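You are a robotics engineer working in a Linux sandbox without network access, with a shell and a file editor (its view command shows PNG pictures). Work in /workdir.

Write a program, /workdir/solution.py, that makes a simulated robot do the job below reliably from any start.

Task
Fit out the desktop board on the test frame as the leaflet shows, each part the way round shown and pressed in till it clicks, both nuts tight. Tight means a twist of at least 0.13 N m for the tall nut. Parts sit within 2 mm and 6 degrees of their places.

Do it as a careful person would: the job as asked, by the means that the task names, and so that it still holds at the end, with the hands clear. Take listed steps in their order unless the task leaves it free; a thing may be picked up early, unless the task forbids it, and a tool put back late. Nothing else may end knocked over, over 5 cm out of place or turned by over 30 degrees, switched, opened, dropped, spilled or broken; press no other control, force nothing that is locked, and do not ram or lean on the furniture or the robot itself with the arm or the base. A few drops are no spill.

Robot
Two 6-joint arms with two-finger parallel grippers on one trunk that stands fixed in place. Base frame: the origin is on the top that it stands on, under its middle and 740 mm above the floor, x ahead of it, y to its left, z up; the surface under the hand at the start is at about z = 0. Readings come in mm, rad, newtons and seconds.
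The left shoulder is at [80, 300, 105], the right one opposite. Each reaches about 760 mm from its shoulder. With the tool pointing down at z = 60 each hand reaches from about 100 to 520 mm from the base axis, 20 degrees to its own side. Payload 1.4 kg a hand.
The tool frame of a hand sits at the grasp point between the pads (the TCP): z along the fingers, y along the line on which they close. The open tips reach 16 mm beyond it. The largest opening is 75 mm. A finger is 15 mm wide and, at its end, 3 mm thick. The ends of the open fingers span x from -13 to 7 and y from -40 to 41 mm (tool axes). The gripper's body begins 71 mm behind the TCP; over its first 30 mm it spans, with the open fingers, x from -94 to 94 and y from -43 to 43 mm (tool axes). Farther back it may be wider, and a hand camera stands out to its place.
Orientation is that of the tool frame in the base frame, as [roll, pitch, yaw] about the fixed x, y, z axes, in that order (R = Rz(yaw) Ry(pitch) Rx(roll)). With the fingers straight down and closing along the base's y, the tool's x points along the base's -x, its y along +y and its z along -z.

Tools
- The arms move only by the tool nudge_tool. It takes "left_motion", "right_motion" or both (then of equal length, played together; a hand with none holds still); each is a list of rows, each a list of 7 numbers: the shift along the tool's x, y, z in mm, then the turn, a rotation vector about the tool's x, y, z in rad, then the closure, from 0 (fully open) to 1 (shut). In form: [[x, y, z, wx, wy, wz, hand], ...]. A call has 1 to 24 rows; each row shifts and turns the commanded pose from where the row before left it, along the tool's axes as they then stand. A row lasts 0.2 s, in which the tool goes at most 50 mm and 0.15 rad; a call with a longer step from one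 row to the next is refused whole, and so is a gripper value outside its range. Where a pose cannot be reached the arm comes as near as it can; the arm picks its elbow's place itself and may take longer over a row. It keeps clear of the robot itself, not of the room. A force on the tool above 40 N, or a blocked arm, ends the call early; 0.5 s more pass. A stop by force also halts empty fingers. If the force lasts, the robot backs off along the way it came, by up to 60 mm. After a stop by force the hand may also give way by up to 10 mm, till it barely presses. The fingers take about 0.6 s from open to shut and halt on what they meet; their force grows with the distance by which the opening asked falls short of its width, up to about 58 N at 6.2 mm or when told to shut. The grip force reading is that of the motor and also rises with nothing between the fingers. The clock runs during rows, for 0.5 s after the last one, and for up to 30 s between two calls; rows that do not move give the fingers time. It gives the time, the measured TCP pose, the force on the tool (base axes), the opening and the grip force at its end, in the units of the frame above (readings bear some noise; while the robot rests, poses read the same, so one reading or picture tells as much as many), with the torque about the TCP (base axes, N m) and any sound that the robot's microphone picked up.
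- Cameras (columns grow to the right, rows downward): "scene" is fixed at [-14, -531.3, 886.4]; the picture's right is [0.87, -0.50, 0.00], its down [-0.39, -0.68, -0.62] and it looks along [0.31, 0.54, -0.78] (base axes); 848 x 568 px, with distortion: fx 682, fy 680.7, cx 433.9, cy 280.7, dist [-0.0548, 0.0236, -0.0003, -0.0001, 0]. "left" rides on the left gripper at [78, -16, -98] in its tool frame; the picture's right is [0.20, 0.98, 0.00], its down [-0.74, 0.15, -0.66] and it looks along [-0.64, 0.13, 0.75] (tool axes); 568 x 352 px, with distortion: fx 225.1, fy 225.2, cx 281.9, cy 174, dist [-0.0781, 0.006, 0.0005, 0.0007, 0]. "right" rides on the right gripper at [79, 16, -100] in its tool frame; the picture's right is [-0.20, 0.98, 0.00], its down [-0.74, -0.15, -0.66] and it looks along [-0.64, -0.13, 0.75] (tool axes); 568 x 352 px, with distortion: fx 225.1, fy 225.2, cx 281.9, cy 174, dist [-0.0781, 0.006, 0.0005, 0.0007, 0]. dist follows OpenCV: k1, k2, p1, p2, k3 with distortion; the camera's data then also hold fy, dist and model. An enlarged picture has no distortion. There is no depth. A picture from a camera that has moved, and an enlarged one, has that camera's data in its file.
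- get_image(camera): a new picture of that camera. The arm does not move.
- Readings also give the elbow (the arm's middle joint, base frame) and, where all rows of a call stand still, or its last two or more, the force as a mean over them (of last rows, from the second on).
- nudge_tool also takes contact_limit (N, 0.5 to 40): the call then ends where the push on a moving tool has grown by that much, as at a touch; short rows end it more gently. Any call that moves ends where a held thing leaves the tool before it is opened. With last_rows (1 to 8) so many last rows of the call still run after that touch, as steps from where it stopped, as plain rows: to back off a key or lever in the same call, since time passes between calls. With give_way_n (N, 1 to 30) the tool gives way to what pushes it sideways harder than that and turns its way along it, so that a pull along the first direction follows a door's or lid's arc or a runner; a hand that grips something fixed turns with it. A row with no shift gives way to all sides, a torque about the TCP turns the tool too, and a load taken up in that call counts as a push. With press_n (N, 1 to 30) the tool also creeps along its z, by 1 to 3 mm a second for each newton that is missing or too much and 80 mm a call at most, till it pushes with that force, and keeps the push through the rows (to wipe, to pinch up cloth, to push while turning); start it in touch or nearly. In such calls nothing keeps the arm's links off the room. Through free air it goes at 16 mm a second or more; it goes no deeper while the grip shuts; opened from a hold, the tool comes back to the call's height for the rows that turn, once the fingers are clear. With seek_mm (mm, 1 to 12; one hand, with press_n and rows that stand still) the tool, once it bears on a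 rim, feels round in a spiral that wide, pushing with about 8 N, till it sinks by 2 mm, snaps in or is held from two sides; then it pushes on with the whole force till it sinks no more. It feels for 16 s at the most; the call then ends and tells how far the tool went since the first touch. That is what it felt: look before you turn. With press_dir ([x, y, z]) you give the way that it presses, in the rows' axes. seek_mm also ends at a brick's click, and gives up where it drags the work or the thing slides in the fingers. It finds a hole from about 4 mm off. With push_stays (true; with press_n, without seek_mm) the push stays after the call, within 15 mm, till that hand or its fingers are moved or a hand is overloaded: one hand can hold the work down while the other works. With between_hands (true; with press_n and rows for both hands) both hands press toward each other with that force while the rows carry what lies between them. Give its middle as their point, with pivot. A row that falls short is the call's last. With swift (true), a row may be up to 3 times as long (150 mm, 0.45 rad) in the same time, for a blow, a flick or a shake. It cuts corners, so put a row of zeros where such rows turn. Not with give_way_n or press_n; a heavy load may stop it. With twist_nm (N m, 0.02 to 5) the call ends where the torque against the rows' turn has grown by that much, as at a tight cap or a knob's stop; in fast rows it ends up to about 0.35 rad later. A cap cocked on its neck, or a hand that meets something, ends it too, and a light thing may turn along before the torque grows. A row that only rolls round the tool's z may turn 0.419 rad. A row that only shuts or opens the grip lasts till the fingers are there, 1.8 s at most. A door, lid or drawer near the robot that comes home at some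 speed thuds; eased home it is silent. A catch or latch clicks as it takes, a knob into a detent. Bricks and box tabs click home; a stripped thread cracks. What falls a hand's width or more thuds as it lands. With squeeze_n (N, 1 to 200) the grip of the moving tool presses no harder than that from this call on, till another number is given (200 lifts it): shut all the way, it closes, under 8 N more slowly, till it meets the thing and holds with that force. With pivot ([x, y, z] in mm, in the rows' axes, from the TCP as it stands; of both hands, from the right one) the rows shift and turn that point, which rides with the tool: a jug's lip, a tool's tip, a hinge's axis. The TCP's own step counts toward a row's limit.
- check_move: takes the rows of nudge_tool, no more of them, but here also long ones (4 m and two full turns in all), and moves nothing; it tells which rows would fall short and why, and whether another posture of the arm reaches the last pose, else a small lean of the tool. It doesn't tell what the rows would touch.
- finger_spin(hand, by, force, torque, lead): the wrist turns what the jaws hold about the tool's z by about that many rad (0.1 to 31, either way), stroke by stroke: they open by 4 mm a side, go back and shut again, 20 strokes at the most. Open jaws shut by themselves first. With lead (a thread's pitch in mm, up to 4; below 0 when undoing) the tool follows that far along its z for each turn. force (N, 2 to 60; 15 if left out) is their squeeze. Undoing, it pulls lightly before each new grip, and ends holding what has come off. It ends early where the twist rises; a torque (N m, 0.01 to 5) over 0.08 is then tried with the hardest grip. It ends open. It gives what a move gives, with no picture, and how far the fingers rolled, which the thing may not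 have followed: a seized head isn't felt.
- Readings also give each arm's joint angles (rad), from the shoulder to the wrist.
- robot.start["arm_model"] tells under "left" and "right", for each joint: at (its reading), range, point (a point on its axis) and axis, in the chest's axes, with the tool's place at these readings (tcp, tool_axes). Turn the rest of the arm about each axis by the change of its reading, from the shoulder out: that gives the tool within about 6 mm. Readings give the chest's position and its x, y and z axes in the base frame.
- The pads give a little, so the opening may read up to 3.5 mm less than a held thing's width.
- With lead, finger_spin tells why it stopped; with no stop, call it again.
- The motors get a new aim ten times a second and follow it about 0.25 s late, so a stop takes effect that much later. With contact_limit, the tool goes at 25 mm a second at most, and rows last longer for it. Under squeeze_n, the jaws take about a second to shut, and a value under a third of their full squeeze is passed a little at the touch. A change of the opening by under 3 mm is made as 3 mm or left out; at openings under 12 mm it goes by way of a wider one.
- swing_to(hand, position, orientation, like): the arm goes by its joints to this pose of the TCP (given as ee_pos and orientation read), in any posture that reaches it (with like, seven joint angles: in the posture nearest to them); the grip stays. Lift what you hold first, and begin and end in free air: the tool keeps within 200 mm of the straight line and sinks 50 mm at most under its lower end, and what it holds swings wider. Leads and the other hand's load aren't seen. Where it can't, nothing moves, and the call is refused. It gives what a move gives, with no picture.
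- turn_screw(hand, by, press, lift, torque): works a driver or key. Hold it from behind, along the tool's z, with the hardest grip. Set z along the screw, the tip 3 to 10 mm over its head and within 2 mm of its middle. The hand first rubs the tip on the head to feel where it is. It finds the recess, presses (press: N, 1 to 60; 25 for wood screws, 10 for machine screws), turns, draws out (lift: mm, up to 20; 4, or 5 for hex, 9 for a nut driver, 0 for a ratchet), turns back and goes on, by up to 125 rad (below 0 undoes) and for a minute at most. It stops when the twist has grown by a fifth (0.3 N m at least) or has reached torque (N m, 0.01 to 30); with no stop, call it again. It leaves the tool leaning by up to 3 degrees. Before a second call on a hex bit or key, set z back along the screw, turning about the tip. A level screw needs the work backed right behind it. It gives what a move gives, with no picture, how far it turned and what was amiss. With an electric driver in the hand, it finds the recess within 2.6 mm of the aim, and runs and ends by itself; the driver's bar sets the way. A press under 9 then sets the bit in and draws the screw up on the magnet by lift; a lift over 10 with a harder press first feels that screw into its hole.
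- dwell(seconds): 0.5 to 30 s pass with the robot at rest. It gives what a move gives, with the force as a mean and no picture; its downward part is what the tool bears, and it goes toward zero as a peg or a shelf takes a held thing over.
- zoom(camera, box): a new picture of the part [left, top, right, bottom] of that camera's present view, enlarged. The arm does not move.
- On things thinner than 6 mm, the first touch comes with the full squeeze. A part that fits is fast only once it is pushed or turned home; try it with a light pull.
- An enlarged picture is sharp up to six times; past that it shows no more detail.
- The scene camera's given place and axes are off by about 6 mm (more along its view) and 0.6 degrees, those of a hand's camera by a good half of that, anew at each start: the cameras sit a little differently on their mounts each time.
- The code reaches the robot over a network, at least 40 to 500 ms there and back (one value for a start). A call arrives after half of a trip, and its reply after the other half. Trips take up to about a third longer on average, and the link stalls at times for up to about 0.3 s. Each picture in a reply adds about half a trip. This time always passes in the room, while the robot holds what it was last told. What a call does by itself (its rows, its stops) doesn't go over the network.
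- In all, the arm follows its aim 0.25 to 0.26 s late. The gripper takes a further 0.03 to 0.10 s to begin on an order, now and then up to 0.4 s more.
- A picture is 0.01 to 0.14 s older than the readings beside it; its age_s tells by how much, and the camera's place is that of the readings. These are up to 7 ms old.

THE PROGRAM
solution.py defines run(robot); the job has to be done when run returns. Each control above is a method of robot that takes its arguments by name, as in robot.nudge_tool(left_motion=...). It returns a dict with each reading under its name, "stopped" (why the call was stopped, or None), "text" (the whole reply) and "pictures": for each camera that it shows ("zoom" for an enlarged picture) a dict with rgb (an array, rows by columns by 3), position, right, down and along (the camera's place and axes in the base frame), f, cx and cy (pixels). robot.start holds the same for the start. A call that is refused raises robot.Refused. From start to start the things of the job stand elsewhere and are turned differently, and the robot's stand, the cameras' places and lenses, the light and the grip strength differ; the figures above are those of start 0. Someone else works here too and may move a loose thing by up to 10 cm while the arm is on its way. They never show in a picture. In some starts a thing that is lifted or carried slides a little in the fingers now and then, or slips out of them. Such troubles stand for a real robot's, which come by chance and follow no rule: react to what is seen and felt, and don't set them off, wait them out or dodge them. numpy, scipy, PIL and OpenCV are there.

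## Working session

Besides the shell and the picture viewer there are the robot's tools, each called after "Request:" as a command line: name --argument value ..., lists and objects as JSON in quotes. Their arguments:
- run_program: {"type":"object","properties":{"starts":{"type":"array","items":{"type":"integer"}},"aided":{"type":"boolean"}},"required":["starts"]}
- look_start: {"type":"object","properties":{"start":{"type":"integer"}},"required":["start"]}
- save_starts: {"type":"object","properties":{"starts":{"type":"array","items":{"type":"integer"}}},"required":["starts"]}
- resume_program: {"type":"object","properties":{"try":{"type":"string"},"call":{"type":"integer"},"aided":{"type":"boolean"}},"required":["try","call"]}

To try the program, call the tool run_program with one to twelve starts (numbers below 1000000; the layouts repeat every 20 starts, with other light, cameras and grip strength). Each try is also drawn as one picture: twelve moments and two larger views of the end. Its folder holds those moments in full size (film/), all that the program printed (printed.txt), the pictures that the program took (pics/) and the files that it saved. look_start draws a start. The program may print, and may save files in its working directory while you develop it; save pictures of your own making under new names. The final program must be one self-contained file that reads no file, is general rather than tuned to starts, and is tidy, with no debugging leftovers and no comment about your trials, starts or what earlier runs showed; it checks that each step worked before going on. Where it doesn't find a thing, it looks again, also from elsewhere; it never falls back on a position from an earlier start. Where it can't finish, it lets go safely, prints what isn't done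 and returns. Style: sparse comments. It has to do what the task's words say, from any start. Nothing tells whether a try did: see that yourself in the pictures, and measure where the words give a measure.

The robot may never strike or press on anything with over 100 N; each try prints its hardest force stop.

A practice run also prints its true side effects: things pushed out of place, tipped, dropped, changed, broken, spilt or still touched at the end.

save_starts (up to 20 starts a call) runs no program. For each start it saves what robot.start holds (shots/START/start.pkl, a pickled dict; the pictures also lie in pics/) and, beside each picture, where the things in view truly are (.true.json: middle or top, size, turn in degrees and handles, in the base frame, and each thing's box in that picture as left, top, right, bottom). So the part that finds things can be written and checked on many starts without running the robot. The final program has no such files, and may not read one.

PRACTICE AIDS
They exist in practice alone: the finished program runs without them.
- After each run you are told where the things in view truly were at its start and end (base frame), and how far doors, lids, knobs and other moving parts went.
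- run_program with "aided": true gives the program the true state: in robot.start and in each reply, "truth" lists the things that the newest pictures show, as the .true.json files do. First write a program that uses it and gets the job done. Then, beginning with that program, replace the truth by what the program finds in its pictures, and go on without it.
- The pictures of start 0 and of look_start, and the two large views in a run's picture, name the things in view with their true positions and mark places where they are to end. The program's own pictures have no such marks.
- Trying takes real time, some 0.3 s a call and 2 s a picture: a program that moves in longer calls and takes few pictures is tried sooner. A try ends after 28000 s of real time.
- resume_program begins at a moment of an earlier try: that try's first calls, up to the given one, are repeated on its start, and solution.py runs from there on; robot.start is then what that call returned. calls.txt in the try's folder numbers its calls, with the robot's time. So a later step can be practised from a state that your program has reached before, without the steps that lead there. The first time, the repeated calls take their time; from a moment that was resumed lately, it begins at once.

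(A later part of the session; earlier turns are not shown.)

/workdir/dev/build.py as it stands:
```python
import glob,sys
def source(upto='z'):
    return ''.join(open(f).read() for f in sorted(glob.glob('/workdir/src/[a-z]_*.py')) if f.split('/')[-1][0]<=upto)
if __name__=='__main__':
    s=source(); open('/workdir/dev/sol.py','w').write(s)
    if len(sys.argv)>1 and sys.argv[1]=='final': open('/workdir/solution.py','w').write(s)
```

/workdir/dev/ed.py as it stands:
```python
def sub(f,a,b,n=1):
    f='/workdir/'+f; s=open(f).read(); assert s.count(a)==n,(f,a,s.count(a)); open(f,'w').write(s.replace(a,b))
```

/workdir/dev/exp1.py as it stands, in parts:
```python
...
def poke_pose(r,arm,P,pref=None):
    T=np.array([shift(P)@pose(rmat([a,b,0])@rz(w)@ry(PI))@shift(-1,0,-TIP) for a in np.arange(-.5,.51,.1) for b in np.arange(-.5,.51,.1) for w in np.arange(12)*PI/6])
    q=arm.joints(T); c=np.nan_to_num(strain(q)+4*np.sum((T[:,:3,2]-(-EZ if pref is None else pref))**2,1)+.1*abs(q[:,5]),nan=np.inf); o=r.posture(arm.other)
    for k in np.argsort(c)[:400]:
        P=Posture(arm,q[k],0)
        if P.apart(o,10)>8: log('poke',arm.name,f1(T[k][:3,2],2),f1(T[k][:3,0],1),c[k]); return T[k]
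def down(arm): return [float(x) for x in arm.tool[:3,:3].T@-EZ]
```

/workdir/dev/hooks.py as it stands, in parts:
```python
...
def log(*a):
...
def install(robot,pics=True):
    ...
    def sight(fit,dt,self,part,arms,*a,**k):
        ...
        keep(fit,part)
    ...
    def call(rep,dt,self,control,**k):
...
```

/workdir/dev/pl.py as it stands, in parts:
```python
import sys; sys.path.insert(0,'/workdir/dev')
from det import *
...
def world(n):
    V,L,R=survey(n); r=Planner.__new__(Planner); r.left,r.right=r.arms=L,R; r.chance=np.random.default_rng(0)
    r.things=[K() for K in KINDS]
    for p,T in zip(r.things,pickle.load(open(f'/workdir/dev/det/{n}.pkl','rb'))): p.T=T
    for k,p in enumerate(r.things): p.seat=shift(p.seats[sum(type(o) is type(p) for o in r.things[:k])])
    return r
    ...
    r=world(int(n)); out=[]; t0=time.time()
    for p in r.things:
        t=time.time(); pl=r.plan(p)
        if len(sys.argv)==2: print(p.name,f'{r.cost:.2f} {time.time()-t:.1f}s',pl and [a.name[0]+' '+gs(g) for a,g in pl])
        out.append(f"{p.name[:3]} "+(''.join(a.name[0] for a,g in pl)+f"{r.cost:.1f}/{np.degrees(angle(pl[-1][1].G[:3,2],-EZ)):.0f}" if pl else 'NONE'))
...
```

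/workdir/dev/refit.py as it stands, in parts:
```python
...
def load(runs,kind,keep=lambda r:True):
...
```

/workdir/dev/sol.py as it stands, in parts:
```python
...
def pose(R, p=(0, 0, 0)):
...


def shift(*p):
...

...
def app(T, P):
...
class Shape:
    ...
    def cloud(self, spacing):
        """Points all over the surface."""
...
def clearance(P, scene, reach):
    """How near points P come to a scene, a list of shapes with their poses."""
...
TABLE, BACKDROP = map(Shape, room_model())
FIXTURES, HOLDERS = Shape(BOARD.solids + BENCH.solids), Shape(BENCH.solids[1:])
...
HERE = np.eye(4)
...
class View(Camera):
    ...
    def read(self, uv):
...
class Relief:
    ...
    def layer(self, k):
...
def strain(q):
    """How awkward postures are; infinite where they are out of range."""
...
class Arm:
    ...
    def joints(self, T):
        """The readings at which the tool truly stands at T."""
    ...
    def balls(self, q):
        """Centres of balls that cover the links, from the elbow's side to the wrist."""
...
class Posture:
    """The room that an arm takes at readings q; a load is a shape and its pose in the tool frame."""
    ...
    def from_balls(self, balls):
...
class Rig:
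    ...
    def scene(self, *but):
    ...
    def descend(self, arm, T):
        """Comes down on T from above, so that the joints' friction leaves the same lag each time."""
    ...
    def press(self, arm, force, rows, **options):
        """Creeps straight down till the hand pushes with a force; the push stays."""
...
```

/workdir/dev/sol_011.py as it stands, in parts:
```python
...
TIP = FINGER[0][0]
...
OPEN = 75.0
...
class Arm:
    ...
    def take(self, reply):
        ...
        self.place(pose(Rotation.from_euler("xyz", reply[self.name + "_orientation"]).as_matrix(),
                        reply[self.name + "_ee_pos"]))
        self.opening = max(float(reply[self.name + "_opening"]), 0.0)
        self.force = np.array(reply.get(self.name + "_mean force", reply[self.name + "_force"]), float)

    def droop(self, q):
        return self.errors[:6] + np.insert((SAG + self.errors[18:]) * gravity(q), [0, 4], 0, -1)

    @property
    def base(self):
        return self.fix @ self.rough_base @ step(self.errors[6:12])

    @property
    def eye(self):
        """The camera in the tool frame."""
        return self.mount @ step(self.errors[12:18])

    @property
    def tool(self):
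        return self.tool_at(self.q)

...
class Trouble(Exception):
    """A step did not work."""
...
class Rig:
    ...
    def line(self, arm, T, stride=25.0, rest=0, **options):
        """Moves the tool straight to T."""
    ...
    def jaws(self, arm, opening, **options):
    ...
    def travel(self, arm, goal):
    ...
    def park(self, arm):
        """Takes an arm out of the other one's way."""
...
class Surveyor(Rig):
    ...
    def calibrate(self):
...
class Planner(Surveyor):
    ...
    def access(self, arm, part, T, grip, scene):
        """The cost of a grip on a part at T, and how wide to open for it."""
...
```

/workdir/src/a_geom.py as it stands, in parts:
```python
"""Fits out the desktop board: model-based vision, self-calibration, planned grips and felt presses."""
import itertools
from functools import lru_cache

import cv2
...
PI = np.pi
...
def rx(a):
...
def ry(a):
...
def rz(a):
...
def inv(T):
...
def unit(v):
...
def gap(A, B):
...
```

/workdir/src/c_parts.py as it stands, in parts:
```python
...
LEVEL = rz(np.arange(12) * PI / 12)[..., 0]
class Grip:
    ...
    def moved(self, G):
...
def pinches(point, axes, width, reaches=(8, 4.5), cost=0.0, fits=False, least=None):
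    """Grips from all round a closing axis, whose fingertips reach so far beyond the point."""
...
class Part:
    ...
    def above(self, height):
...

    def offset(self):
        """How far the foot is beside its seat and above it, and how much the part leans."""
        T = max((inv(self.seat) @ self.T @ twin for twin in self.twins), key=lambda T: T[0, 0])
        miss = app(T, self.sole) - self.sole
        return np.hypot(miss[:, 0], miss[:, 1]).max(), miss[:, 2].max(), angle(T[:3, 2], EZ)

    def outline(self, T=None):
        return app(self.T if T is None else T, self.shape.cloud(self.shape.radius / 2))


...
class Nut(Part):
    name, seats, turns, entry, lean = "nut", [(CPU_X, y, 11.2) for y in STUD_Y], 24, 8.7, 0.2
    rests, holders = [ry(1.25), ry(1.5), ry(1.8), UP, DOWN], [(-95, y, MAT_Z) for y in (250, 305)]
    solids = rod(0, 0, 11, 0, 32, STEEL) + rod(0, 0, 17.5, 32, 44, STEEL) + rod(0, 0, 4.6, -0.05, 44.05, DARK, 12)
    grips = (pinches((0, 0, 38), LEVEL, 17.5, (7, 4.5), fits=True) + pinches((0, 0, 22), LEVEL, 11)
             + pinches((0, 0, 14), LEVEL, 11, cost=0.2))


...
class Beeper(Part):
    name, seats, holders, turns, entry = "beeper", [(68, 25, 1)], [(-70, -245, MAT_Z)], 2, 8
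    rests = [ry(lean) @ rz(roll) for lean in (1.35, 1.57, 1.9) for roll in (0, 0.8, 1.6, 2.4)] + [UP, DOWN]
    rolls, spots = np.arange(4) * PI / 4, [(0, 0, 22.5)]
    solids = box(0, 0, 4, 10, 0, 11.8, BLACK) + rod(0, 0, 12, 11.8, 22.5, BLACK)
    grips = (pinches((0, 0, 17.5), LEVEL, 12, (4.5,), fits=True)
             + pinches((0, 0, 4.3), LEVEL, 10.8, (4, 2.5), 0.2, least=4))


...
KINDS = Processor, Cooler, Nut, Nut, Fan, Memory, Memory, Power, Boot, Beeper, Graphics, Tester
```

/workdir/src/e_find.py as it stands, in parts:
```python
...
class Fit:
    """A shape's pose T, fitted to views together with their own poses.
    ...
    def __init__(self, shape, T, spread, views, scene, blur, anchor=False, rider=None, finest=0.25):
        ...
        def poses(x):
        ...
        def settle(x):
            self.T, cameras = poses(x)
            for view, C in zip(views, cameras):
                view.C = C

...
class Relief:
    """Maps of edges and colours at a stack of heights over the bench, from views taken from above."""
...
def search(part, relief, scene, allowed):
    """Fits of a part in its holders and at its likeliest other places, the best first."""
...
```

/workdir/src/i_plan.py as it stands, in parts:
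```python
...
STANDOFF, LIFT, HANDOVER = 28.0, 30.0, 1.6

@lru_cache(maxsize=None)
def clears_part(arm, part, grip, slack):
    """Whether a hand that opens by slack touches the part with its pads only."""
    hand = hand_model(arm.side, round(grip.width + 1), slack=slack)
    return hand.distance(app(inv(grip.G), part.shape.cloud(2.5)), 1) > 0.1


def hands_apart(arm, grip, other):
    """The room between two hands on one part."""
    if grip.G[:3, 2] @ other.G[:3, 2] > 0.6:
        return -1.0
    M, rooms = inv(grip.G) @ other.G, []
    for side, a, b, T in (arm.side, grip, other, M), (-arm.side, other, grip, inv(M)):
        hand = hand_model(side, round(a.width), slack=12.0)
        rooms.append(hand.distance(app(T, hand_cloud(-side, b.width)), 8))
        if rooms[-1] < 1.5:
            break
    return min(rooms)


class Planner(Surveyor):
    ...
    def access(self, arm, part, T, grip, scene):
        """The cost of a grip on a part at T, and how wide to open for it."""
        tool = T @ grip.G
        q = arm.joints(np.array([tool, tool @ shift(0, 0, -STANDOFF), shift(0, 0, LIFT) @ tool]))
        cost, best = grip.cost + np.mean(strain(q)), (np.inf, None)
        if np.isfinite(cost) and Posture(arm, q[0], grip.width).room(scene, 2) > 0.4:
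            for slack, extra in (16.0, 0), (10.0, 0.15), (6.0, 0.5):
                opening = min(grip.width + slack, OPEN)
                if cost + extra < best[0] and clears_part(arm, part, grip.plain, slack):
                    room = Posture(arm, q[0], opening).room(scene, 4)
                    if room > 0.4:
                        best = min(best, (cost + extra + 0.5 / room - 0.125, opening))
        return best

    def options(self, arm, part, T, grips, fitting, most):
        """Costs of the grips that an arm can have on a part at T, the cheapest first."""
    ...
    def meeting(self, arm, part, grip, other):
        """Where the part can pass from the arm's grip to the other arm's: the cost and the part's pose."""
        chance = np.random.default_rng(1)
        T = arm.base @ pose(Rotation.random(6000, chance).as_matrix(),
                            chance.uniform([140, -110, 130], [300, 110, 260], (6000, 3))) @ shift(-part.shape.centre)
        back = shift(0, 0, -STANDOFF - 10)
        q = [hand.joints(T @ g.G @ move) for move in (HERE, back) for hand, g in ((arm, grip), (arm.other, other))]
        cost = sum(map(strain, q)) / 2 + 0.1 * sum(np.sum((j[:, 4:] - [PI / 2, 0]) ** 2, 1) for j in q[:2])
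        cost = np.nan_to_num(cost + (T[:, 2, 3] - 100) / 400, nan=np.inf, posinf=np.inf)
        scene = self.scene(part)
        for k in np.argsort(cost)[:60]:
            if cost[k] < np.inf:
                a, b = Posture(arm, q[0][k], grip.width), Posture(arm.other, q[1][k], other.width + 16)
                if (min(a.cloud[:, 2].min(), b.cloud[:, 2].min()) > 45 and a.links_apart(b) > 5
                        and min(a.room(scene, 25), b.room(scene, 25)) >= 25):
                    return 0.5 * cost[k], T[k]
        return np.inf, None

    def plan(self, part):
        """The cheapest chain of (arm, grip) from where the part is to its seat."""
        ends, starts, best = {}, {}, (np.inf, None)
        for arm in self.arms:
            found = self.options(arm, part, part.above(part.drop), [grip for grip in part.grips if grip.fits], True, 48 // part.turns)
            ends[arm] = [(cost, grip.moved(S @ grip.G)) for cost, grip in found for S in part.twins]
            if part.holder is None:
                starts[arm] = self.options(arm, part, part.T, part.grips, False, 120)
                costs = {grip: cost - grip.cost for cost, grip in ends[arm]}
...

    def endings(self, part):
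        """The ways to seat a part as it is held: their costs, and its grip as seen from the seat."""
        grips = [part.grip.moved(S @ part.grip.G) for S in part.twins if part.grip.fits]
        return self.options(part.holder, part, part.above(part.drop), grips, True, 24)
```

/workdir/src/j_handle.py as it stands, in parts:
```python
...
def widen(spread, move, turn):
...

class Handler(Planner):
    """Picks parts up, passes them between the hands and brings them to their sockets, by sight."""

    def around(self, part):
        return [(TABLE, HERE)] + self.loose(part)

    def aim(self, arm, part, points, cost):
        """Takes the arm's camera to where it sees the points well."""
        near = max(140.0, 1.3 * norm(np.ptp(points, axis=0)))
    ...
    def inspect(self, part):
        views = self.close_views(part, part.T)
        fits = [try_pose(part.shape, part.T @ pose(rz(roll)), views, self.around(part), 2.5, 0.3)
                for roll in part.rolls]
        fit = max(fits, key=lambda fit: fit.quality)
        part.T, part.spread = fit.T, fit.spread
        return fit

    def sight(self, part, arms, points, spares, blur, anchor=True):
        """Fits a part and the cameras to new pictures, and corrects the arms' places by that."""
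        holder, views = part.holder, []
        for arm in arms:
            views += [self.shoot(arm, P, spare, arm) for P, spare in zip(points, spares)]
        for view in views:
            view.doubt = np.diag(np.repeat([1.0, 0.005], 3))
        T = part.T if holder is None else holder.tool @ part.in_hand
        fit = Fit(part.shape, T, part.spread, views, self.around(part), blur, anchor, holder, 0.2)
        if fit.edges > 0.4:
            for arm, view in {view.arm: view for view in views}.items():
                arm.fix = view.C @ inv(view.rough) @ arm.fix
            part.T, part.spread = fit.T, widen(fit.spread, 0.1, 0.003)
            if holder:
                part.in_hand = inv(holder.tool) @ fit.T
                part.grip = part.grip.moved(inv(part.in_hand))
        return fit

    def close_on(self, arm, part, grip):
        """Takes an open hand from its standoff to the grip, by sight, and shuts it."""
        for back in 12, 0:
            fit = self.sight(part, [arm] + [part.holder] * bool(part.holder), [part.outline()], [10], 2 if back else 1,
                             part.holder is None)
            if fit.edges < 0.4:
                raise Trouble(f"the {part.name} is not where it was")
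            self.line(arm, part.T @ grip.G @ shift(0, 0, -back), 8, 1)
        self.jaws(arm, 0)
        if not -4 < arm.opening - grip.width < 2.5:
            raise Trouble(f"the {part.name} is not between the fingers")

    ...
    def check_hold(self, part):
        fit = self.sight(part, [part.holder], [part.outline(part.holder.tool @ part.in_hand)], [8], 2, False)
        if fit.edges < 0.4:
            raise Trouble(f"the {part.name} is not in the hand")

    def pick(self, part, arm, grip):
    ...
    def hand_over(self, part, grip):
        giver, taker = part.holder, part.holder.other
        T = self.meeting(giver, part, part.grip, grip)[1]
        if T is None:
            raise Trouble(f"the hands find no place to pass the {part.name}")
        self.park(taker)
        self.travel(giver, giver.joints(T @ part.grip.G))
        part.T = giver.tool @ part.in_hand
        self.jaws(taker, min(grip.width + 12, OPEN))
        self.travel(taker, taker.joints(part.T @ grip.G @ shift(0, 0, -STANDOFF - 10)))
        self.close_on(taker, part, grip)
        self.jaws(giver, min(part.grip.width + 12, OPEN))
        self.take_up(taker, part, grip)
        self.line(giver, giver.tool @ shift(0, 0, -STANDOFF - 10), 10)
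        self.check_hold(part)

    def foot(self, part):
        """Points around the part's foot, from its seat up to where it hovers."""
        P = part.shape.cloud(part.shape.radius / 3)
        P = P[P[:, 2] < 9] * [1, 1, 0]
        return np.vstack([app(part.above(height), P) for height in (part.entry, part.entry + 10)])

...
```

View /tmp/a.png

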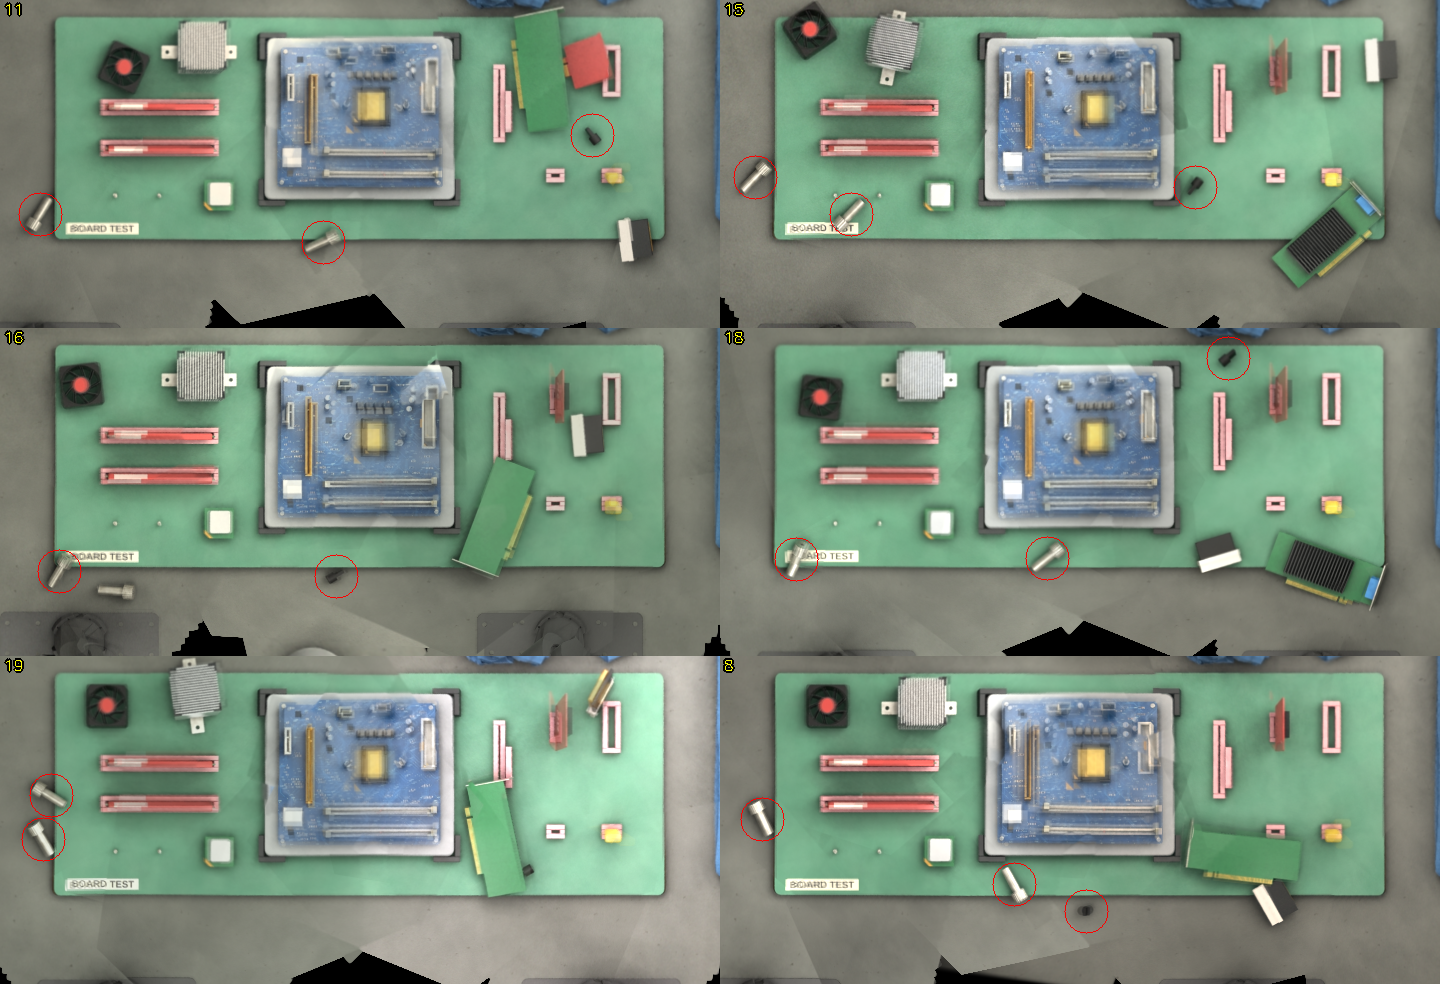

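```bash
cd /workdir; cat > /tmp/e2.py <<'E'
import sys; sys.path.insert(0,'/workdir/dev')
from ed import sub
s=open('/workdir/src/i_plan.py').read()
a=s.index('    def plan(self, part):'); b=s.index('    def endings(')
s=s[:a]+'''    def relay(self, part, hands, layers, bound):
        """The cheapest way through layers of (cost, grip), one for each hand in turn; handovers are tested lazily."""
        grips = [[grip for _, grip in layer] for layer in layers]
        costs = [np.array([cost for cost, _ in layer]) for layer in layers]
        axes = [np.array([grip.G[:3, 2] for grip in layer]) for layer in grips]
        steps, tested = [np.where(a @ b.T < 0.55, HANDOVER, np.inf) for a, b in zip(axes, axes[1:])], set()
        for _ in range(4000):
            totals = [costs[0]]
            for cost, matrix in zip(costs[1:], steps):
                totals.append(np.min(totals[-1][:, None] + matrix, 0) + cost)
            way = [totals[-1].argmin()]
            if totals[-1][way[0]] >= bound:
                break
            for total, matrix in zip(totals[-2::-1], steps[::-1]):
                way.insert(0, np.argmin(total + matrix[:, way[0]]))
            tests = [(stage, k, way[k], way[k + 1]) for stage in (0, 1) for k in range(len(steps))]
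            stage, k, i, j = test = next((test for test in tests if test not in tested), (None,) * 4)
            if stage is None:
                return totals[-1].min(), [(hand, layer[i]) for hand, layer, i in zip(hands, grips, way)]
            tested.add(test)
            if stage == 0:
                room = hands_apart(hands[k], grips[k][i], grips[k + 1][j])
                steps[k][i, j] += 2 / room - 0.25 if room >= 1.5 else np.inf
            elif self.meeting(hands[k], part, grips[k][i], grips[k + 1][j]) is None:
                steps[k][i, j] = np.inf
        return np.inf, None

    def plan(self, part):
        """The cheapest chain of (arm, grip) from where the part is to its seat, or None."""
        ends, starts, plans = {}, {}, [(np.inf, None)]
        for arm in self.arms:
            fitting = [grip for grip in part.grips if grip.fits]
            found = self.options(arm, part, part.above(part.drop), fitting, True, 72 // part.turns)
            ends[arm] = [(cost, grip.moved(S @ grip.G)) for cost, grip in found for S in part.twins]
            if part.holder is None:
                starts[arm] = self.options(arm, part, part.T, part.grips, False, 100)
                costs = {grip: cost - grip.cost for cost, grip in ends[arm]}
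                direct = [(cost + costs[grip], grip)
                          for cost, grip in self.options(arm, part, part.T, list(costs), False, 40)]
            else:
                starts[arm] = [(0.0, part.grip)] * (part.holder is arm)
                direct = [(cost - 1, part.grip) for cost, _ in self.endings(part)] * (part.holder is arm)
            plans += [(cost, [(arm, grip)]) for cost, grip in direct]
        best = min(plans, key=lambda plan: plan[0])
        for count, arm in itertools.product((1, 2, 3), self.arms):
            hands = [arm, arm.other] * 2
            if starts[arm] and ends[hands[count]] and count * HANDOVER + 0.3 < best[0]:
                layers = [starts[arm], *(middle_grips(hand, part) for hand in hands[1:count]), ends[hands[count]]]
                best = min(best, self.relay(part, hands, layers, best[0] - 0.3), key=lambda plan: plan[0])
        self.cost = best[0]
        return best[1]

'''+s[b:]
s=s.replace('''def hands_apart(arm, grip, other):
    """The room between two hands on one part."""
    if grip.G[:3, 2] @ other.G[:3, 2] > 0.6:
        return -1.0
''','''@lru_cache(maxsize=None)
def middle_grips(arm, part):
    """A sample of the grips in which a hand may hold a part between two handovers, with their costs."""
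    grips = (part.grips[k] for k in np.random.default_rng(2).permutation(len(part.grips)))
    return [(grip.cost, grip) for grip in itertools.islice((g for g in grips if clears_part(arm, part, g, 12.0)), 150)]


def hands_apart(arm, grip, other):
    """The room between two hands on one part."""
''')
s=s.replace('''"""Where the part can pass from the arm's grip to the other arm's: the cost and the part's pose."""''','''"""The part's pose in which it can pass from the arm's grip to the other arm's, or None."""''')
s=s.replace('''                    return 0.5 * cost[k], T[k]
        return np.inf, None
''','''                    return T[k]
        return None
''')
s=s.replace('''.room(scene, 2) > 0.4:''','''.room(scene, 2) > 0:''').replace('''                    if room > 0.4:
                        best = min(best, (cost + extra + 0.5 / room - 0.125, opening))''','''                    if room > 0:
                        best = min(best, (cost + extra + 0.9 / (room + 0.5) - 0.2, opening))''')
open('/workdir/src/i_plan.py','w').write(s)
sub('src/j_handle.py','part.grip, grip)[1]\n','part.grip, grip)\n')
sub('src/c_parts.py','''    grips = (pinches((0, 0, 38), LEVEL, 17.5, (7, 4.5), fits=True) + pinches((0, 0, 22), LEVEL, 11)
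             + pinches((0, 0, 14), LEVEL, 11, cost=0.2))''','''    grips = (pinches((0, 0, 38), LEVEL, 17.5, (7, 4.5), fits=True) + pinches((0, 0, 22), LEVEL, 11, (8, 4.5, 3))
             + pinches((0, 0, 13), LEVEL, 11, (8, 4.5, 3), 0.2))''')
sub('src/c_parts.py','''    grips = (pinches((0, 0, 17.5), LEVEL, 12, (4.5,), fits=True)
''','''    grips = (pinches((0, 0, 17.5), LEVEL, 12, (4.5,), fits=True) + pinches((0, 0, 17.5), LEVEL, 12, (3,), 0.2)
''')
E
python3 /tmp/e2.py; python3 dev/build.py; python3 - <<'E'
import sys; sys.path.insert(0,'/workdir/dev')
from ed import sub
sub('dev/pl.py',"    for k,p in enumerate(r.things): p.seat","""    for p in r.things:
        for _ in range(2): p.T=shift(0,0,-clearance(app(p.T,p.shape.cloud(2.5)),[(FIXTURES,HERE),(TABLE,HERE)],6))@p.T
    for k,p in enumerate(r.things): p.seat""")
E
cat > dev/pl4.py <<'E'
import sys; sys.path.insert(0,'/workdir/dev')
from pl import *
from collections import Counter
for a in sys.argv[1:]:
    n,k=map(int,a.split(':')); r=world(n)
    for p in r.things[:k]: p.T=p.seat
    p=r.things[k]; sc=r.scene(p)
    for arm in r.arms:
        C=Counter()
        for g in p.grips:
            tool=p.T@g.G
            if tool[2,2]>-.6: continue
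            q=arm.joints(np.array([tool, tool @ shift(0, 0, -STANDOFF), shift(0, 0, LIFT) @ tool]))
            if not clears_part(arm,p,g,6.): continue
            if not np.isfinite(strain(q).sum()): C['joints']+=1; continue
            P=Posture(arm,q[0],g.width+6)
            why=[f'scene{i}' for i,s in enumerate(sc) if clearance(P.cloud,[s],2)<0]+['self']*(P.from_balls(P.balls[2:12])<0)+['balls']*(clearance(P.balls[8:],sc,50)<42)
            C[' '.join(why) or 'ok']+=1
        print(a,p.name,arm.name,dict(C))
E
python3 dev/pl4.py 18:10 15:9 16:9 16:2 16:3 11:2 18:9
(python3 dev/pl.py 0 1 2 3 4 5 6 8 9 > /tmp/p1.txt 2>&1) & (python3 dev/pl.py 10 11 12 13 14 15 16 17 18 19 > /tmp/p2.txt 2>&1); wait; cat /tmp/p1.txt /tmp/p2.txt
```

```text
18:10 graphics card left {'joints': 119, 'scene0 scene1': 8, 'ok': 2, 'scene0': 2}
18:10 graphics card right {'scene0': 35, 'ok': 31, 'scene0 scene1': 28, 'joints': 37}
15:9 beeper left {'joints': 213, 'scene0 scene9': 4, 'scene0 scene9 scene10': 7, 'scene0 scene9 scene10 scene11': 3, 'scene0 scene10': 10, 'scene0': 35, 'scene0 scene1': 4, 'scene0 scene9 scene11': 2, 'ok': 1}
15:9 beeper right {'joints': 95, 'scene0': 123, 'scene0 scene9 scene10': 7, 'scene0 scene10': 7, 'scene0 scene1 scene10': 2, 'scene0 scene1': 22, 'scene0 scene1 scene14': 2, 'ok': 17, 'scene0 scene1 scene14 balls': 1, 'scene0 scene14': 1, 'scene0 scene1 balls': 2}
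16:9 beeper left {'joints': 198, 'scene0 scene10': 4, 'ok': 2, 'scene1 scene3': 12, 'scene0 scene1 scene10': 6, 'scene0 scene1': 9, 'scene0 scene1 scene9 scene10': 13, 'scene0 scene1 scene9 scene10 balls': 3, 'scene1 scene3 balls': 23, 'scene0': 4, 'scene3': 2, 'scene1': 1, 'scene0 scene9 scene10': 1, 'scene0 scene1 scene3': 3, 'scene0 scene1 scene3 balls': 7, 'scene0 scene3': 1}
16:9 beeper right {'scene0 scene1': 22, 'scene0 scene1 scene10 balls': 10, 'scene0 scene10': 4, 'scene0 scene1 scene3': 19, 'joints': 142, 'scene0 scene3': 9, 'scene0 scene3 balls': 2, 'scene0 scene1 scene10': 23, 'scene0 scene1 scene9 scene10 balls': 7, 'scene0 scene1 scene9 scene10': 3, 'scene0 scene1 scene5 scene9 scene10 balls': 2, 'scene1 scene3 balls': 23, 'scene1 scene3': 8, 'scene0 scene1 scene3 balls': 3, 'scene3 balls': 2, 'scene0 scene1 balls': 1, 'scene0': 1, 'scene0 scene9 scene10': 1, 'scene0 scene1 scene5 scene8 scene9 scene10 balls': 1, 'scene0 scene1 scene3 scene13': 2, 'scene1 scene3 scene13': 1, 'scene0 scene1 scene10 scene13': 2, 'scene0 scene1 scene13': 1}
16:2 nut left {'scene1': 63, 'scene0 scene1': 14, 'joints': 164, 'scene0 scene1 scene3 scene6': 12, 'scene0 scene1 scene6': 10, 'scene1 scene6': 5, 'scene0 scene1 scene3': 3, 'scene1 scene3': 65, 'scene1 scene3 scene6': 22, 'scene3': 41, 'ok': 2, 'scene1 scene3 balls': 28, 'scene3 scene6': 8, 'scene3 balls': 8, 'scene0 scene1 scene3 self': 1, 'scene0 scene3 self': 1, 'scene3 self': 4, 'scene1 scene3 self': 8, 'scene1 scene3 self balls': 11, 'scene3 self balls': 1}
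16:2 nut right {'joints': 424, 'scene1': 16, 'scene1 scene3': 5, 'scene3': 2, 'scene1 scene3 balls': 23, 'scene3 balls': 1}
16:3 nut left {'scene0': 32, 'scene0 scene1': 5, 'joints': 150, 'scene0 scene1 scene8': 8, 'scene0 scene1 scene3': 4, 'scene1 scene3': 29, 'ok': 27, 'scene0 scene8': 9, 'scene0 scene3': 19, 'scene3': 52, 'scene3 balls': 14, 'self': 3, 'scene0 scene8 self': 4, 'scene3 self': 9, 'scene1 scene3 balls': 12, 'scene0 scene1 scene3 balls': 3, 'scene1': 23, 'scene1 scene3 self': 1}
16:3 nut right {'joints': 360, 'scene0 scene3 balls': 9, 'scene0 scene1 scene3 balls': 5, 'scene0 scene3': 8, 'scene0 scene3 scene8': 2, 'scene0 scene8': 4, 'scene1 scene3 balls': 8, 'scene3 balls': 2, 'scene1 scene3': 4, 'scene1 scene3 scene8 balls': 1, 'scene1 scene3 scene8': 1}
11:2 nut left {'joints': 314, 'scene0': 57, 'ok': 33, 'scene0 scene3 balls': 2, 'scene3 balls': 8, 'scene0 scene1': 7, 'scene3': 4, 'scene0 scene1 balls': 2, 'scene1 balls': 1, 'scene0 scene1 scene3': 1, 'scene1 scene3 balls': 2}
11:2 nut right {'joints': 208, 'scene0': 79, 'ok': 68, 'scene0 scene1': 13, 'scene1 balls': 6, 'balls': 7, 'scene3': 16, 'scene0 scene1 scene3 balls': 1, 'scene1 scene3 balls': 9, 'scene0 scene3 balls': 2, 'scene3 balls': 10, 'scene0 scene3': 6, 'scene0 scene1 balls': 1, 'scene0 balls': 1, 'scene1 scene3': 1, 'scene1': 3}
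18:9 beeper left {'joints': 258, 'scene0 scene6 scene11': 1, 'scene0 scene2 scene11': 2, 'scene0 scene11': 5, 'scene0 scene5 scene6 scene11': 1, 'scene0 scene2 scene5 scene11': 2, 'scene0 scene5 scene11': 1}
18:9 beeper right {'joints': 156, 'ok': 4, 'scene2': 11, 'scene0 scene11': 12, 'scene0 scene2': 10, 'scene0 scene6 scene8 scene11': 1, 'scene0 scene1 scene5 scene6 scene11 balls': 2, 'scene0 scene4 scene5 scene6 scene11': 2, 'scene0 scene1 scene6 scene8 scene11 balls': 1, 'scene0 scene2 scene4 scene5': 1, 'scene0 scene11 scene14': 4, 'scene0 scene1 scene11': 2, 'scene0 scene14': 13, 'scene0': 18, 'scene0 scene2 scene14': 4, 'scene0 scene1 scene2 scene14': 2, 'scene0 scene5 scene6 scene11': 1, 'scene0 scene1 scene11 balls': 1, 'scene0 scene6 scene11': 6, 'scene0 scene2 balls': 4, 'scene0 scene5 scene11': 3, 'scene0 scene1 scene6 scene11 balls': 2, 'scene11': 2, 'scene0 scene6 scene8': 1, 'scene0 scene1 scene5 scene6 scene8 scene11 balls': 1, 'scene0 scene2 scene5': 1, 'scene0 scene1 scene5 scene11 balls': 1, 'scene0 scene2 scene11': 1, 'scene0 scene2 scene5 scene11': 1, 'scene0 scene1 scene2': 2}
0 15s pro l0.6/0 coo l0.3/15 nut lr2.5/0 nut lr2.8/0 fan l0.4/15 mem l0.3/0 mem l0.2/0 pow rl4.0/30 boo r0.4/15 bee rl2.6/15 gra rl3.2/0 tes r1.8/30
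1 14s pro r0.0/0 coo l1.4/30 nut lr2.4/0 nut lr3.0/0 fan l1.7/30 mem l0.9/15 mem l0.7/15 pow rlr4.3/0 boo r0.1/0 bee rl4.7/30 gra lr2.3/15 tes r0.4/15
2 12s pro r0.0/0 coo l1.4/30 nut lr2.2/0 nut lr2.5/0 fan l1.7/30 mem l1.5/30 mem l0.7/15 pow rlr4.3/0 boo r0.2/0 bee rlr4.3/0 gra rlr4.1/15 tes r0.5/15
3 13s pro l0.0/0 coo l0.2/0 nut lrl4.0/0 nut lrl5.3/0 fan l0.4/0 mem l0.0/0 mem l0.1/0 pow rl2.5/15 boo r1.5/30 bee rl2.9/0 gra rl2.1/0 tes rlrl6.2/0
4 13s pro r0.2/0 coo l0.4/15 nut lr2.4/0 nut lr2.3/0 fan l0.6/15 mem l0.6/15 mem l0.4/15 pow rl4.2/15 boo r0.1/0 bee rl3.5/15 gra rl2.2/15 tes r0.5/15
5 12s pro l0.1/0 coo l0.3/0 nut lr2.7/0 nut rl2.9/0 fan l0.6/15 mem l0.1/0 mem l0.1/0 pow lr2.8/15 boo r1.0/15 bee lr4.4/15 gra rl2.7/0 tes rlrl6.1/0
6 13s pro r0.0/0 coo l1.4/30 nut lr2.7/0 nut lr2.6/0 fan l1.7/30 mem l1.5/30 mem l0.8/15 pow rlr4.2/0 boo r0.2/0 bee rlr5.4/0 gra rl3.5/15 tes r0.5/15
8 13s pro r0.0/0 coo l1.4/30 nut lr2.5/0 nut lr3.4/0 fan l1.8/30 mem l1.5/30 mem l0.8/15 pow rlr4.6/0 boo r0.2/0 bee lr2.0/0 gra rl3.0/15 tes r0.5/15
9 12s pro r0.0/0 coo l1.6/30 nut lr2.6/0 nut lr2.3/0 fan l2.1/30 mem l1.5/30 mem r1.6/30 pow rlr4.5/0 boo r0.1/0 bee rlr4.7/0 gra rl4.0/30 tes r0.5/15
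10 15s pro rlr3.8/0 coo l0.3/15 nut lr3.1/0 nut rl3.0/0 fan l0.5/15 mem l0.4/15 mem l0.3/0 pow rl4.2/30 boo r0.5/15 bee rl4.4/15 gra rl2.8/0 tes r1.8/30
11 12s pro r0.1/0 coo l1.4/30 nut lr3.1/0 nut lr2.5/0 fan l1.8/30 mem l1.4/30 mem l0.8/15 pow rlr4.3/0 boo r0.4/15 bee rl4.0/30 gra rl4.9/15 tes rl2.9/15
12 13s pro rlr3.3/0 coo l0.5/15 nut lr2.5/0 nut lrl3.9/0 fan l0.9/15 mem l0.6/15 mem l0.6/15 pow rl4.6/30 boo r0.4/15 bee lr2.6/15 gra rl2.3/15 tes r1.1/15
13 12s pro r0.1/0 coo l1.4/30 nut lr2.5/0 nut lr2.4/0 fan l1.7/30 mem l0.8/15 mem l0.6/15 pow rlr4.4/0 boo r0.3/0 bee rlr4.8/0 gra rl2.4/15 tes r0.6/15
14 12s pro r0.0/0 coo l1.4/30 nut lr2.6/0 nut lr2.6/0 fan l1.7/30 mem l0.8/15 mem l0.7/15 pow rlr4.3/0 boo r0.2/0 bee rl4.5/30 gra rl2.4/15 tes r0.5/15
15 13s pro l0.3/0 coo l0.3/15 nut lr2.7/0 nut lrl4.0/0 fan l1.6/30 mem l0.2/0 mem l0.1/0 pow rl3.9/30 boo r0.6/15 bee rlr5.2/15 gra rl2.5/0 tes r1.9/30
16 16s pro r0.5/0 coo l0.3/15 nut NONE nut lr3.3/0 fan l0.5/15 mem l0.5/15 mem l0.5/15 pow rl4.3/15 boo r0.2/0 bee NONE gra rl2.5/0 tes r0.5/15
17 15s pro r0.4/0 coo l0.3/15 nut lr2.4/0 nut lr2.5/0 fan l1.0/15 mem l0.5/15 mem l0.4/0 pow rl3.9/15 boo r0.1/0 bee rl3.3/0 gra rl3.9/0 tes r0.5/15
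18 14s pro l0.5/0 coo l0.4/15 nut lr2.8/0 nut lr3.2/0 fan l0.5/15 mem l0.2/0 mem l0.1/0 pow rl3.9/30 boo r0.4/15 bee rlr5.6/15 gra rl2.2/0 tes r1.8/30
19 12s pro rlr3.6/0 coo l0.4/15 nut lr3.6/0 nut lr3.2/0 fan l0.5/15 mem l0.5/0 mem l0.3/0 pow r0.4/15 boo r0.4/15 bee NONE gra lr3.8/15 tes r1.8/30
```

```bash
cd /workdir
python3 - <<'E'
s=open('/workdir/src/j_handle.py').read()
a=s.index('    def foot(self, part):')
s=s[:a].rstrip()+'\n'
s=s.replace('''        fit = max(fits, key=lambda fit: fit.quality)
        part.T, part.spread = fit.T, fit.spread
        return fit
''','''        fit = max(fits, key=lambda fit: fit.quality)
        part.T, part.spread = settled(part, fit.T), fit.spread
        return fit
''')
s=s.replace('''class Handler(Planner):''','''def settled(part, T):
    """A lying part's pose, moved to where it touches the bench if it nearly does."""
    room = clearance(app(T, part.shape.cloud(2.5)), [(FIXTURES, HERE), (TABLE, HERE)], 5)
    return shift(0, 0, -room) @ T if abs(room) < 4 else T


class Handler(Planner):''')
s=s.replace('''            view.doubt = np.diag(np.repeat([1.0, 0.005], 3))
        T = part.T if holder is None else holder.tool @ part.in_hand
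        fit = Fit(part.shape, T, part.spread, views, self.around(part), blur, anchor, holder, 0.2)
''','''            view.doubt = np.diag(np.repeat([0.4 + 0.6 * blur, 0.002 + 0.003 * blur], 3))
        fits = [Fit(part.shape, part.now @ pose(rz(roll)), part.spread, views, self.around(part), blur, anchor, holder, 0.2)
                for roll in (part.rolls if holder else [0])]
        fit = max(fits, key=lambda fit: fit.edges + 0.03 * (fit is fits[0]))
''')
s=s.replace('''            for arm, view in {view.arm: view for view in views}.items():
                arm.fix = view.C @ inv(view.rough) @ arm.fix
''','''            for arm, move in {view.arm: C @ inv(view.rough) for view, C in zip(views, fit.cameras)}.items():
                arm.fix = move @ arm.fix
''')
s=s.replace('''            self.line(arm, part.T @ grip.G @ shift(0, 0, -back), 8, 1)
        self.jaws(arm, 0)
        if not -4 < arm.opening - grip.width < 2.5:
''','''            self.line(arm, part.T @ grip.G @ shift(0, 0, -back), 4 if back else 2)
        self.jaws(arm, 0)
        if not max(grip.least - 3.5, 0.3) < arm.opening < grip.width + 2.5:
''')
s=s.replace("[10], 2 if back else 1,","[10], 2.5 if back else 1,")
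s=s.replace("part.outline(part.holder.tool @ part.in_hand)","part.outline()")
s=s.replace('''        part.T = giver.tool @ part.in_hand
''','''        part.T = part.now
''')
open('/workdir/src/j_handle.py','w').write(s)
import sys; sys.path.insert(0,'/workdir/dev')
from ed import sub
sub('src/e_find.py','''            self.T, cameras = poses(x)
            for view, C in zip(views, cameras):''','''            self.T, self.cameras = poses(x)
            for view, C in zip(views, self.cameras):''')
sub('src/c_parts.py','''    def offset(self):''','''    @property
    def now(self):
        return self.T if self.holder is None else self.holder.tool @ self.in_hand

    def offset(self):''')
sub('src/c_parts.py','app(self.T if T is None else T,','app(self.now if T is None else T,')
open('/workdir/src/k_fit.py','w').write('''

# ---------------------------------------------------------------- fitting parts

class Fitter(Handler):
    """Brings held parts into their sockets and presses them home."""
    eyes = ()

    @staticmethod
    def foot(part):
        """Points around the part's foot, from its socket's rim up to where it hovers."""
        P = part.shape.cloud(part.shape.radius / 3)
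        P = P[P[:, 2] < 9] * [1, 1, 0]
        return np.vstack([app(part.above(height), P) for height in (part.entry, part.entry + 10)])

    def watch(self, part, blur=1.2):
        """Measures a part at its socket."""
        part.spread = widen(part.spread, 0.3 * blur, 0.008 * blur)
        fit = self.sight(part, self.eyes, [np.vstack([part.outline(), self.foot(part)]), self.foot(part)], [30, 5], blur)
        if fit.edges < 0.4:
            raise Trouble(f"the {part.name} is not seen at its socket")
        return part.offset()

    def hover(self, part):
        """Carries the part over its socket, where the other hand's camera sees it from the side."""
        arm, grip = part.holder, self.endings(part)[0][1]
        part.grip, part.in_hand = grip, inv(grip.G)
        part.spread = widen(np.zeros((6, 6)), 0.5, 0.015)
        self.park(arm.other)
        self.travel(arm, arm.joints(part.above(part.entry + 24) @ grip.G))
        self.line(arm, part.above(part.entry + 6) @ grip.G, 3)
        own, self.eyes = unit((arm.tool @ arm.eye)[:3, 3] - part.seat[:3, 3]), [arm]
        with suppress(Trouble):
            self.aim(arm.other, part, self.foot(part),
                     lambda ways, q: 3 * (ways @ own) ** 2 + 3 * (ways[:, 2] - 0.45) ** 2)
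            self.eyes = self.arms

    def steer(self, part, height):
        """Lines a held part up with its socket, at a height over its seat."""
        for k in range(7):
            aside, above, lean = self.watch(part, 1.2 if k else 2.5)
            if aside < 0.45 + 0.1 * k and lean < 0.02 + 0.003 * k and abs(above - height) < 2.5:
                return
            self.descend(part.holder, part.above(height) @ part.grip.G)

    def let_go(self, part):
        arm, T = part.holder, part.now
        self.jaws(arm, self.access(arm, part, part.above(part.drop), part.grip, self.scene(part))[1] or part.grip.width + 6)
        part.T, arm.load, part.holder = T, None, None
        self.line(arm, arm.tool @ shift(0, 0, -STANDOFF), 8)

    def fingertips(self, part, spot):
        """The arm and the pose for pressing on a spot of a part with shut fingers, their long side across the part."""
        leans = [rx(a) @ ry(b) for a, b in itertools.product(np.arange(-4, 5) * 0.13, repeat=2)]
        R = (np.array(leans)[:, None] @ rz(np.arange(12) * PI / 6) @ ry(PI)).reshape(-1, 3, 3)
        T, size = pose(R, app(part.T, spot)) @ shift(-0.7, 0, -TIP), part.shape.high - part.shape.low
        awry = 8 * (1 - R[:, 2, 2] ** 2) + 0.5 * (size[0] > 2 * size[1]) * R[:, 0, 0] ** 2
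        q = np.array([arm.joints(T) for arm in self.arms])
        cost = np.nan_to_num(awry + strain(q) + 0.1 * abs(q[..., 5]), nan=np.inf, posinf=np.inf)
        for k in np.argsort(cost, None)[:200]:
            i, j = divmod(k, len(T))
            if cost[i, j] < np.inf and Posture(self.arms[i], q[i, j], 0).room(self.scene(part), 3) > 2:
                return self.arms[i], T[j]
        raise Trouble(f"no fingertip can press the {part.name}")

    def poke(self, part, spot, force):
        arm, T = self.fingertips(part, spot)
        self.park(arm.other)
        self.jaws(arm, 0)
        if gap(arm.tool, shift(0, 0, 20) @ T)[0] > 12 or gap(arm.tool, T)[1] > 0.1:
            self.travel(arm, arm.joints(shift(0, 0, 20) @ T))
        for height in 8, 1:
            part.spread = widen(part.spread, 0.5, 0.01)
            self.sight(part, [arm], [part.outline()], [30], 2)
            T = pose(T[:3, :3], app(part.T, spot)) @ shift(-0.7, 0, -TIP)
            self.line(arm, shift(0, 0, height) @ T, 2)
        self.press(arm, force, 12)
        self.line(arm, shift(0, 0, 38) @ arm.tool, 6)
        part.spread = widen(part.spread, 1.5, 0.03)
        self.sight(part, [arm], [part.outline()], [30], 2.5)
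''')
sub('src/a_geom.py','import itertools\n','import itertools\nfrom contextlib import suppress\n')
E
python3 dev/build.py; cat > dev/exp4.py <<'E'
import sys,os; sys.path.insert(0,'/workdir/dev')
from hooks import *
import hooks
def setup(robot):
    robot=Log(robot); install(robot); r=Fitter(robot); V=r.calibrate()
    rel=Relief(V,(-240,-460),(160,460)); P=rel.P; allowed=np.float32((abs(P[...,0])>100)|(abs(P[...,1])>118))
    r.things=[K() for K in KINDS]
    for k,p in enumerate(r.things): p.seat=shift(p.seats[sum(type(o) is type(p) for o in r.things[:k])])
    for p in sorted(r.things,key=lambda p:-np.prod(p.shape.high-p.shape.low)):
        f=search(p,rel,r.around(p),allowed)[0]; p.T,p.spread=f.T,f.spread
    log('found',[len(a.sightings) for a in r.arms]); return r
def text(rep):
    t=' | '.join(l for l in rep['text'].split('\n') if not l.startswith(('left','right','chest','t:','stops so','stopped in')))
    if t: log('TEXT',t)
def bring(r,p):
    r.inspect(p); pl=r.plan(p); r.pick(p,*pl[0])
    while len(pl:=r.plan(p))>1: r.hand_over(p,pl[1][1])
    r.hover(p); r.steer(p,p.entry+3)
def one(r,p):
    bring(r,p); arm=p.holder; c0=r.clicks; checkpoint(r)
    if p.drop: r.line(arm,p.above(p.drop)@p.grip.G,1.5); r.watch(p)
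    elif isinstance(p,Nut):
        r.press(arm,4,5); r.watch(p)
        for k in range(4):
            rep=r.call('finger_spin',hand=arm.name,by=20,torque=.2,lead=.7); text(rep); arm.closure=1-arm.opening/OPEN
            if k==0: p.T=p.now; arm.load=p.holder=None
            r.watch(p,2.5)
            if 'twist' in rep['text'] or 'tight' in rep['text']: break
        r.line(arm,shift(0,0,30)@arm.tool,5); r.watch(p,2.5); return
    else:
        for n in (6,12,20,29):
            r.press(arm,n,8); r.watch(p,2.5)
            if r.clicks>c0 or isinstance(p,(Cooler,Fan)) and n>10: break
        r.press(arm,1,6); r.watch(p,2.5)
    r.let_go(p); r.watch(p,2.5)
    for k in range(2):
        if r.clicks>c0: break
        r.poke(p,p.spots[k%len(p.spots)],(15 if p.entry<4 or isinstance(p,Cooler) else 30))
        if p.entry<4 or isinstance(p,Cooler): break
def run(robot):
    n=int(os.getcwd().split('start')[-1])
    idx={0:[0,1,2,4],1:[1,2,3],4:[7,8],10:[9,10],13:[11,10,7],17:[8,9,11,5]}[n]
    r=setup(robot)
    for k in idx:
        p=r.things[k]
        try: one(r,p)
        except Exception as e:
            log('FAIL',traceback.format_exc()[-600:])
            if any(a.load for a in r.arms): return
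E
cat >> dev/hooks.py <<'E'
def checkpoint(r):
    os.makedirs('cp',exist_ok=True); robot=r.robot; r.robot=None
    pickle.dump(r,open(f'cp/{ROBOT.n:04d}.pkl','wb')); r.robot=robot; log('CP')
def restore(robot,path):
    r=pickle.load(open(path,'rb')); r.robot=Log(robot); install(r.robot)
    for a in r.arms: a.take(robot.start)
    for p in r.things: p.__init_shape=None
    return r
E
echo 'import sys; sys.path.insert(0,"/workdir/dev")
from exp4 import run' > solution.py; python3 dev/fake.py | tail -8
```

```text
(0, 0, 220, (-0.9, 0.2, 1), -0.2) [ 1.1   0.11  1.83  0.96  2.22 -0.2 ] [-160.  -37.  156.] [-63.  23.  98.] 48 0.13
(0, 10, 230, (0, 0.9, 1), 1.3) [-0.24 -0.05  2.32  0.77  0.68  1.4 ] [ -42. -127.  204.] [ -28. -104.   78.] 55 0.21
(-140, 80, 270, (0, 0, 1), 0.8) [-0.   -0.24  1.86  1.24  1.03  0.8 ] [-140.  -80.  280.] [-66. -88. 175.] 57 0.11
(30, 220, 260, (0, 0, 1), 0.8) [-0.44  0.31  1.32  1.22  1.04  0.81] [  30. -220.  270.] [  93. -260.  165.] 59 0.15
(20, 390, 260, (0, 0, 1), 0.8) [-0.88  0.51  1.04  1.3   1.04  0.82] [  20. -390.  270.] [  59. -453.  165.] 61 0.15
(-130, 410, 250, (0, 0.2, 1), 1.2) [-1.43  0.11  1.65  1.15  1.09  1.01] [-127. -447.  257.] [-140. -504.  143.] 63 0.16
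(-130, 240, 250, (0.1, 0, 1), -1.2) [ 0.56 -0.38  2.06  1.24  2.13 -1.08] [-130. -240.  260.] [ -68. -200.  155.] 71 0.19
(-20, 300, 280, (0, 0, 1), -1.2) [ 0.22 -0.1   1.8   1.04  2.17 -1.34] [ -42. -280.  288.] [  33. -257.  187.] 72 0.14
```

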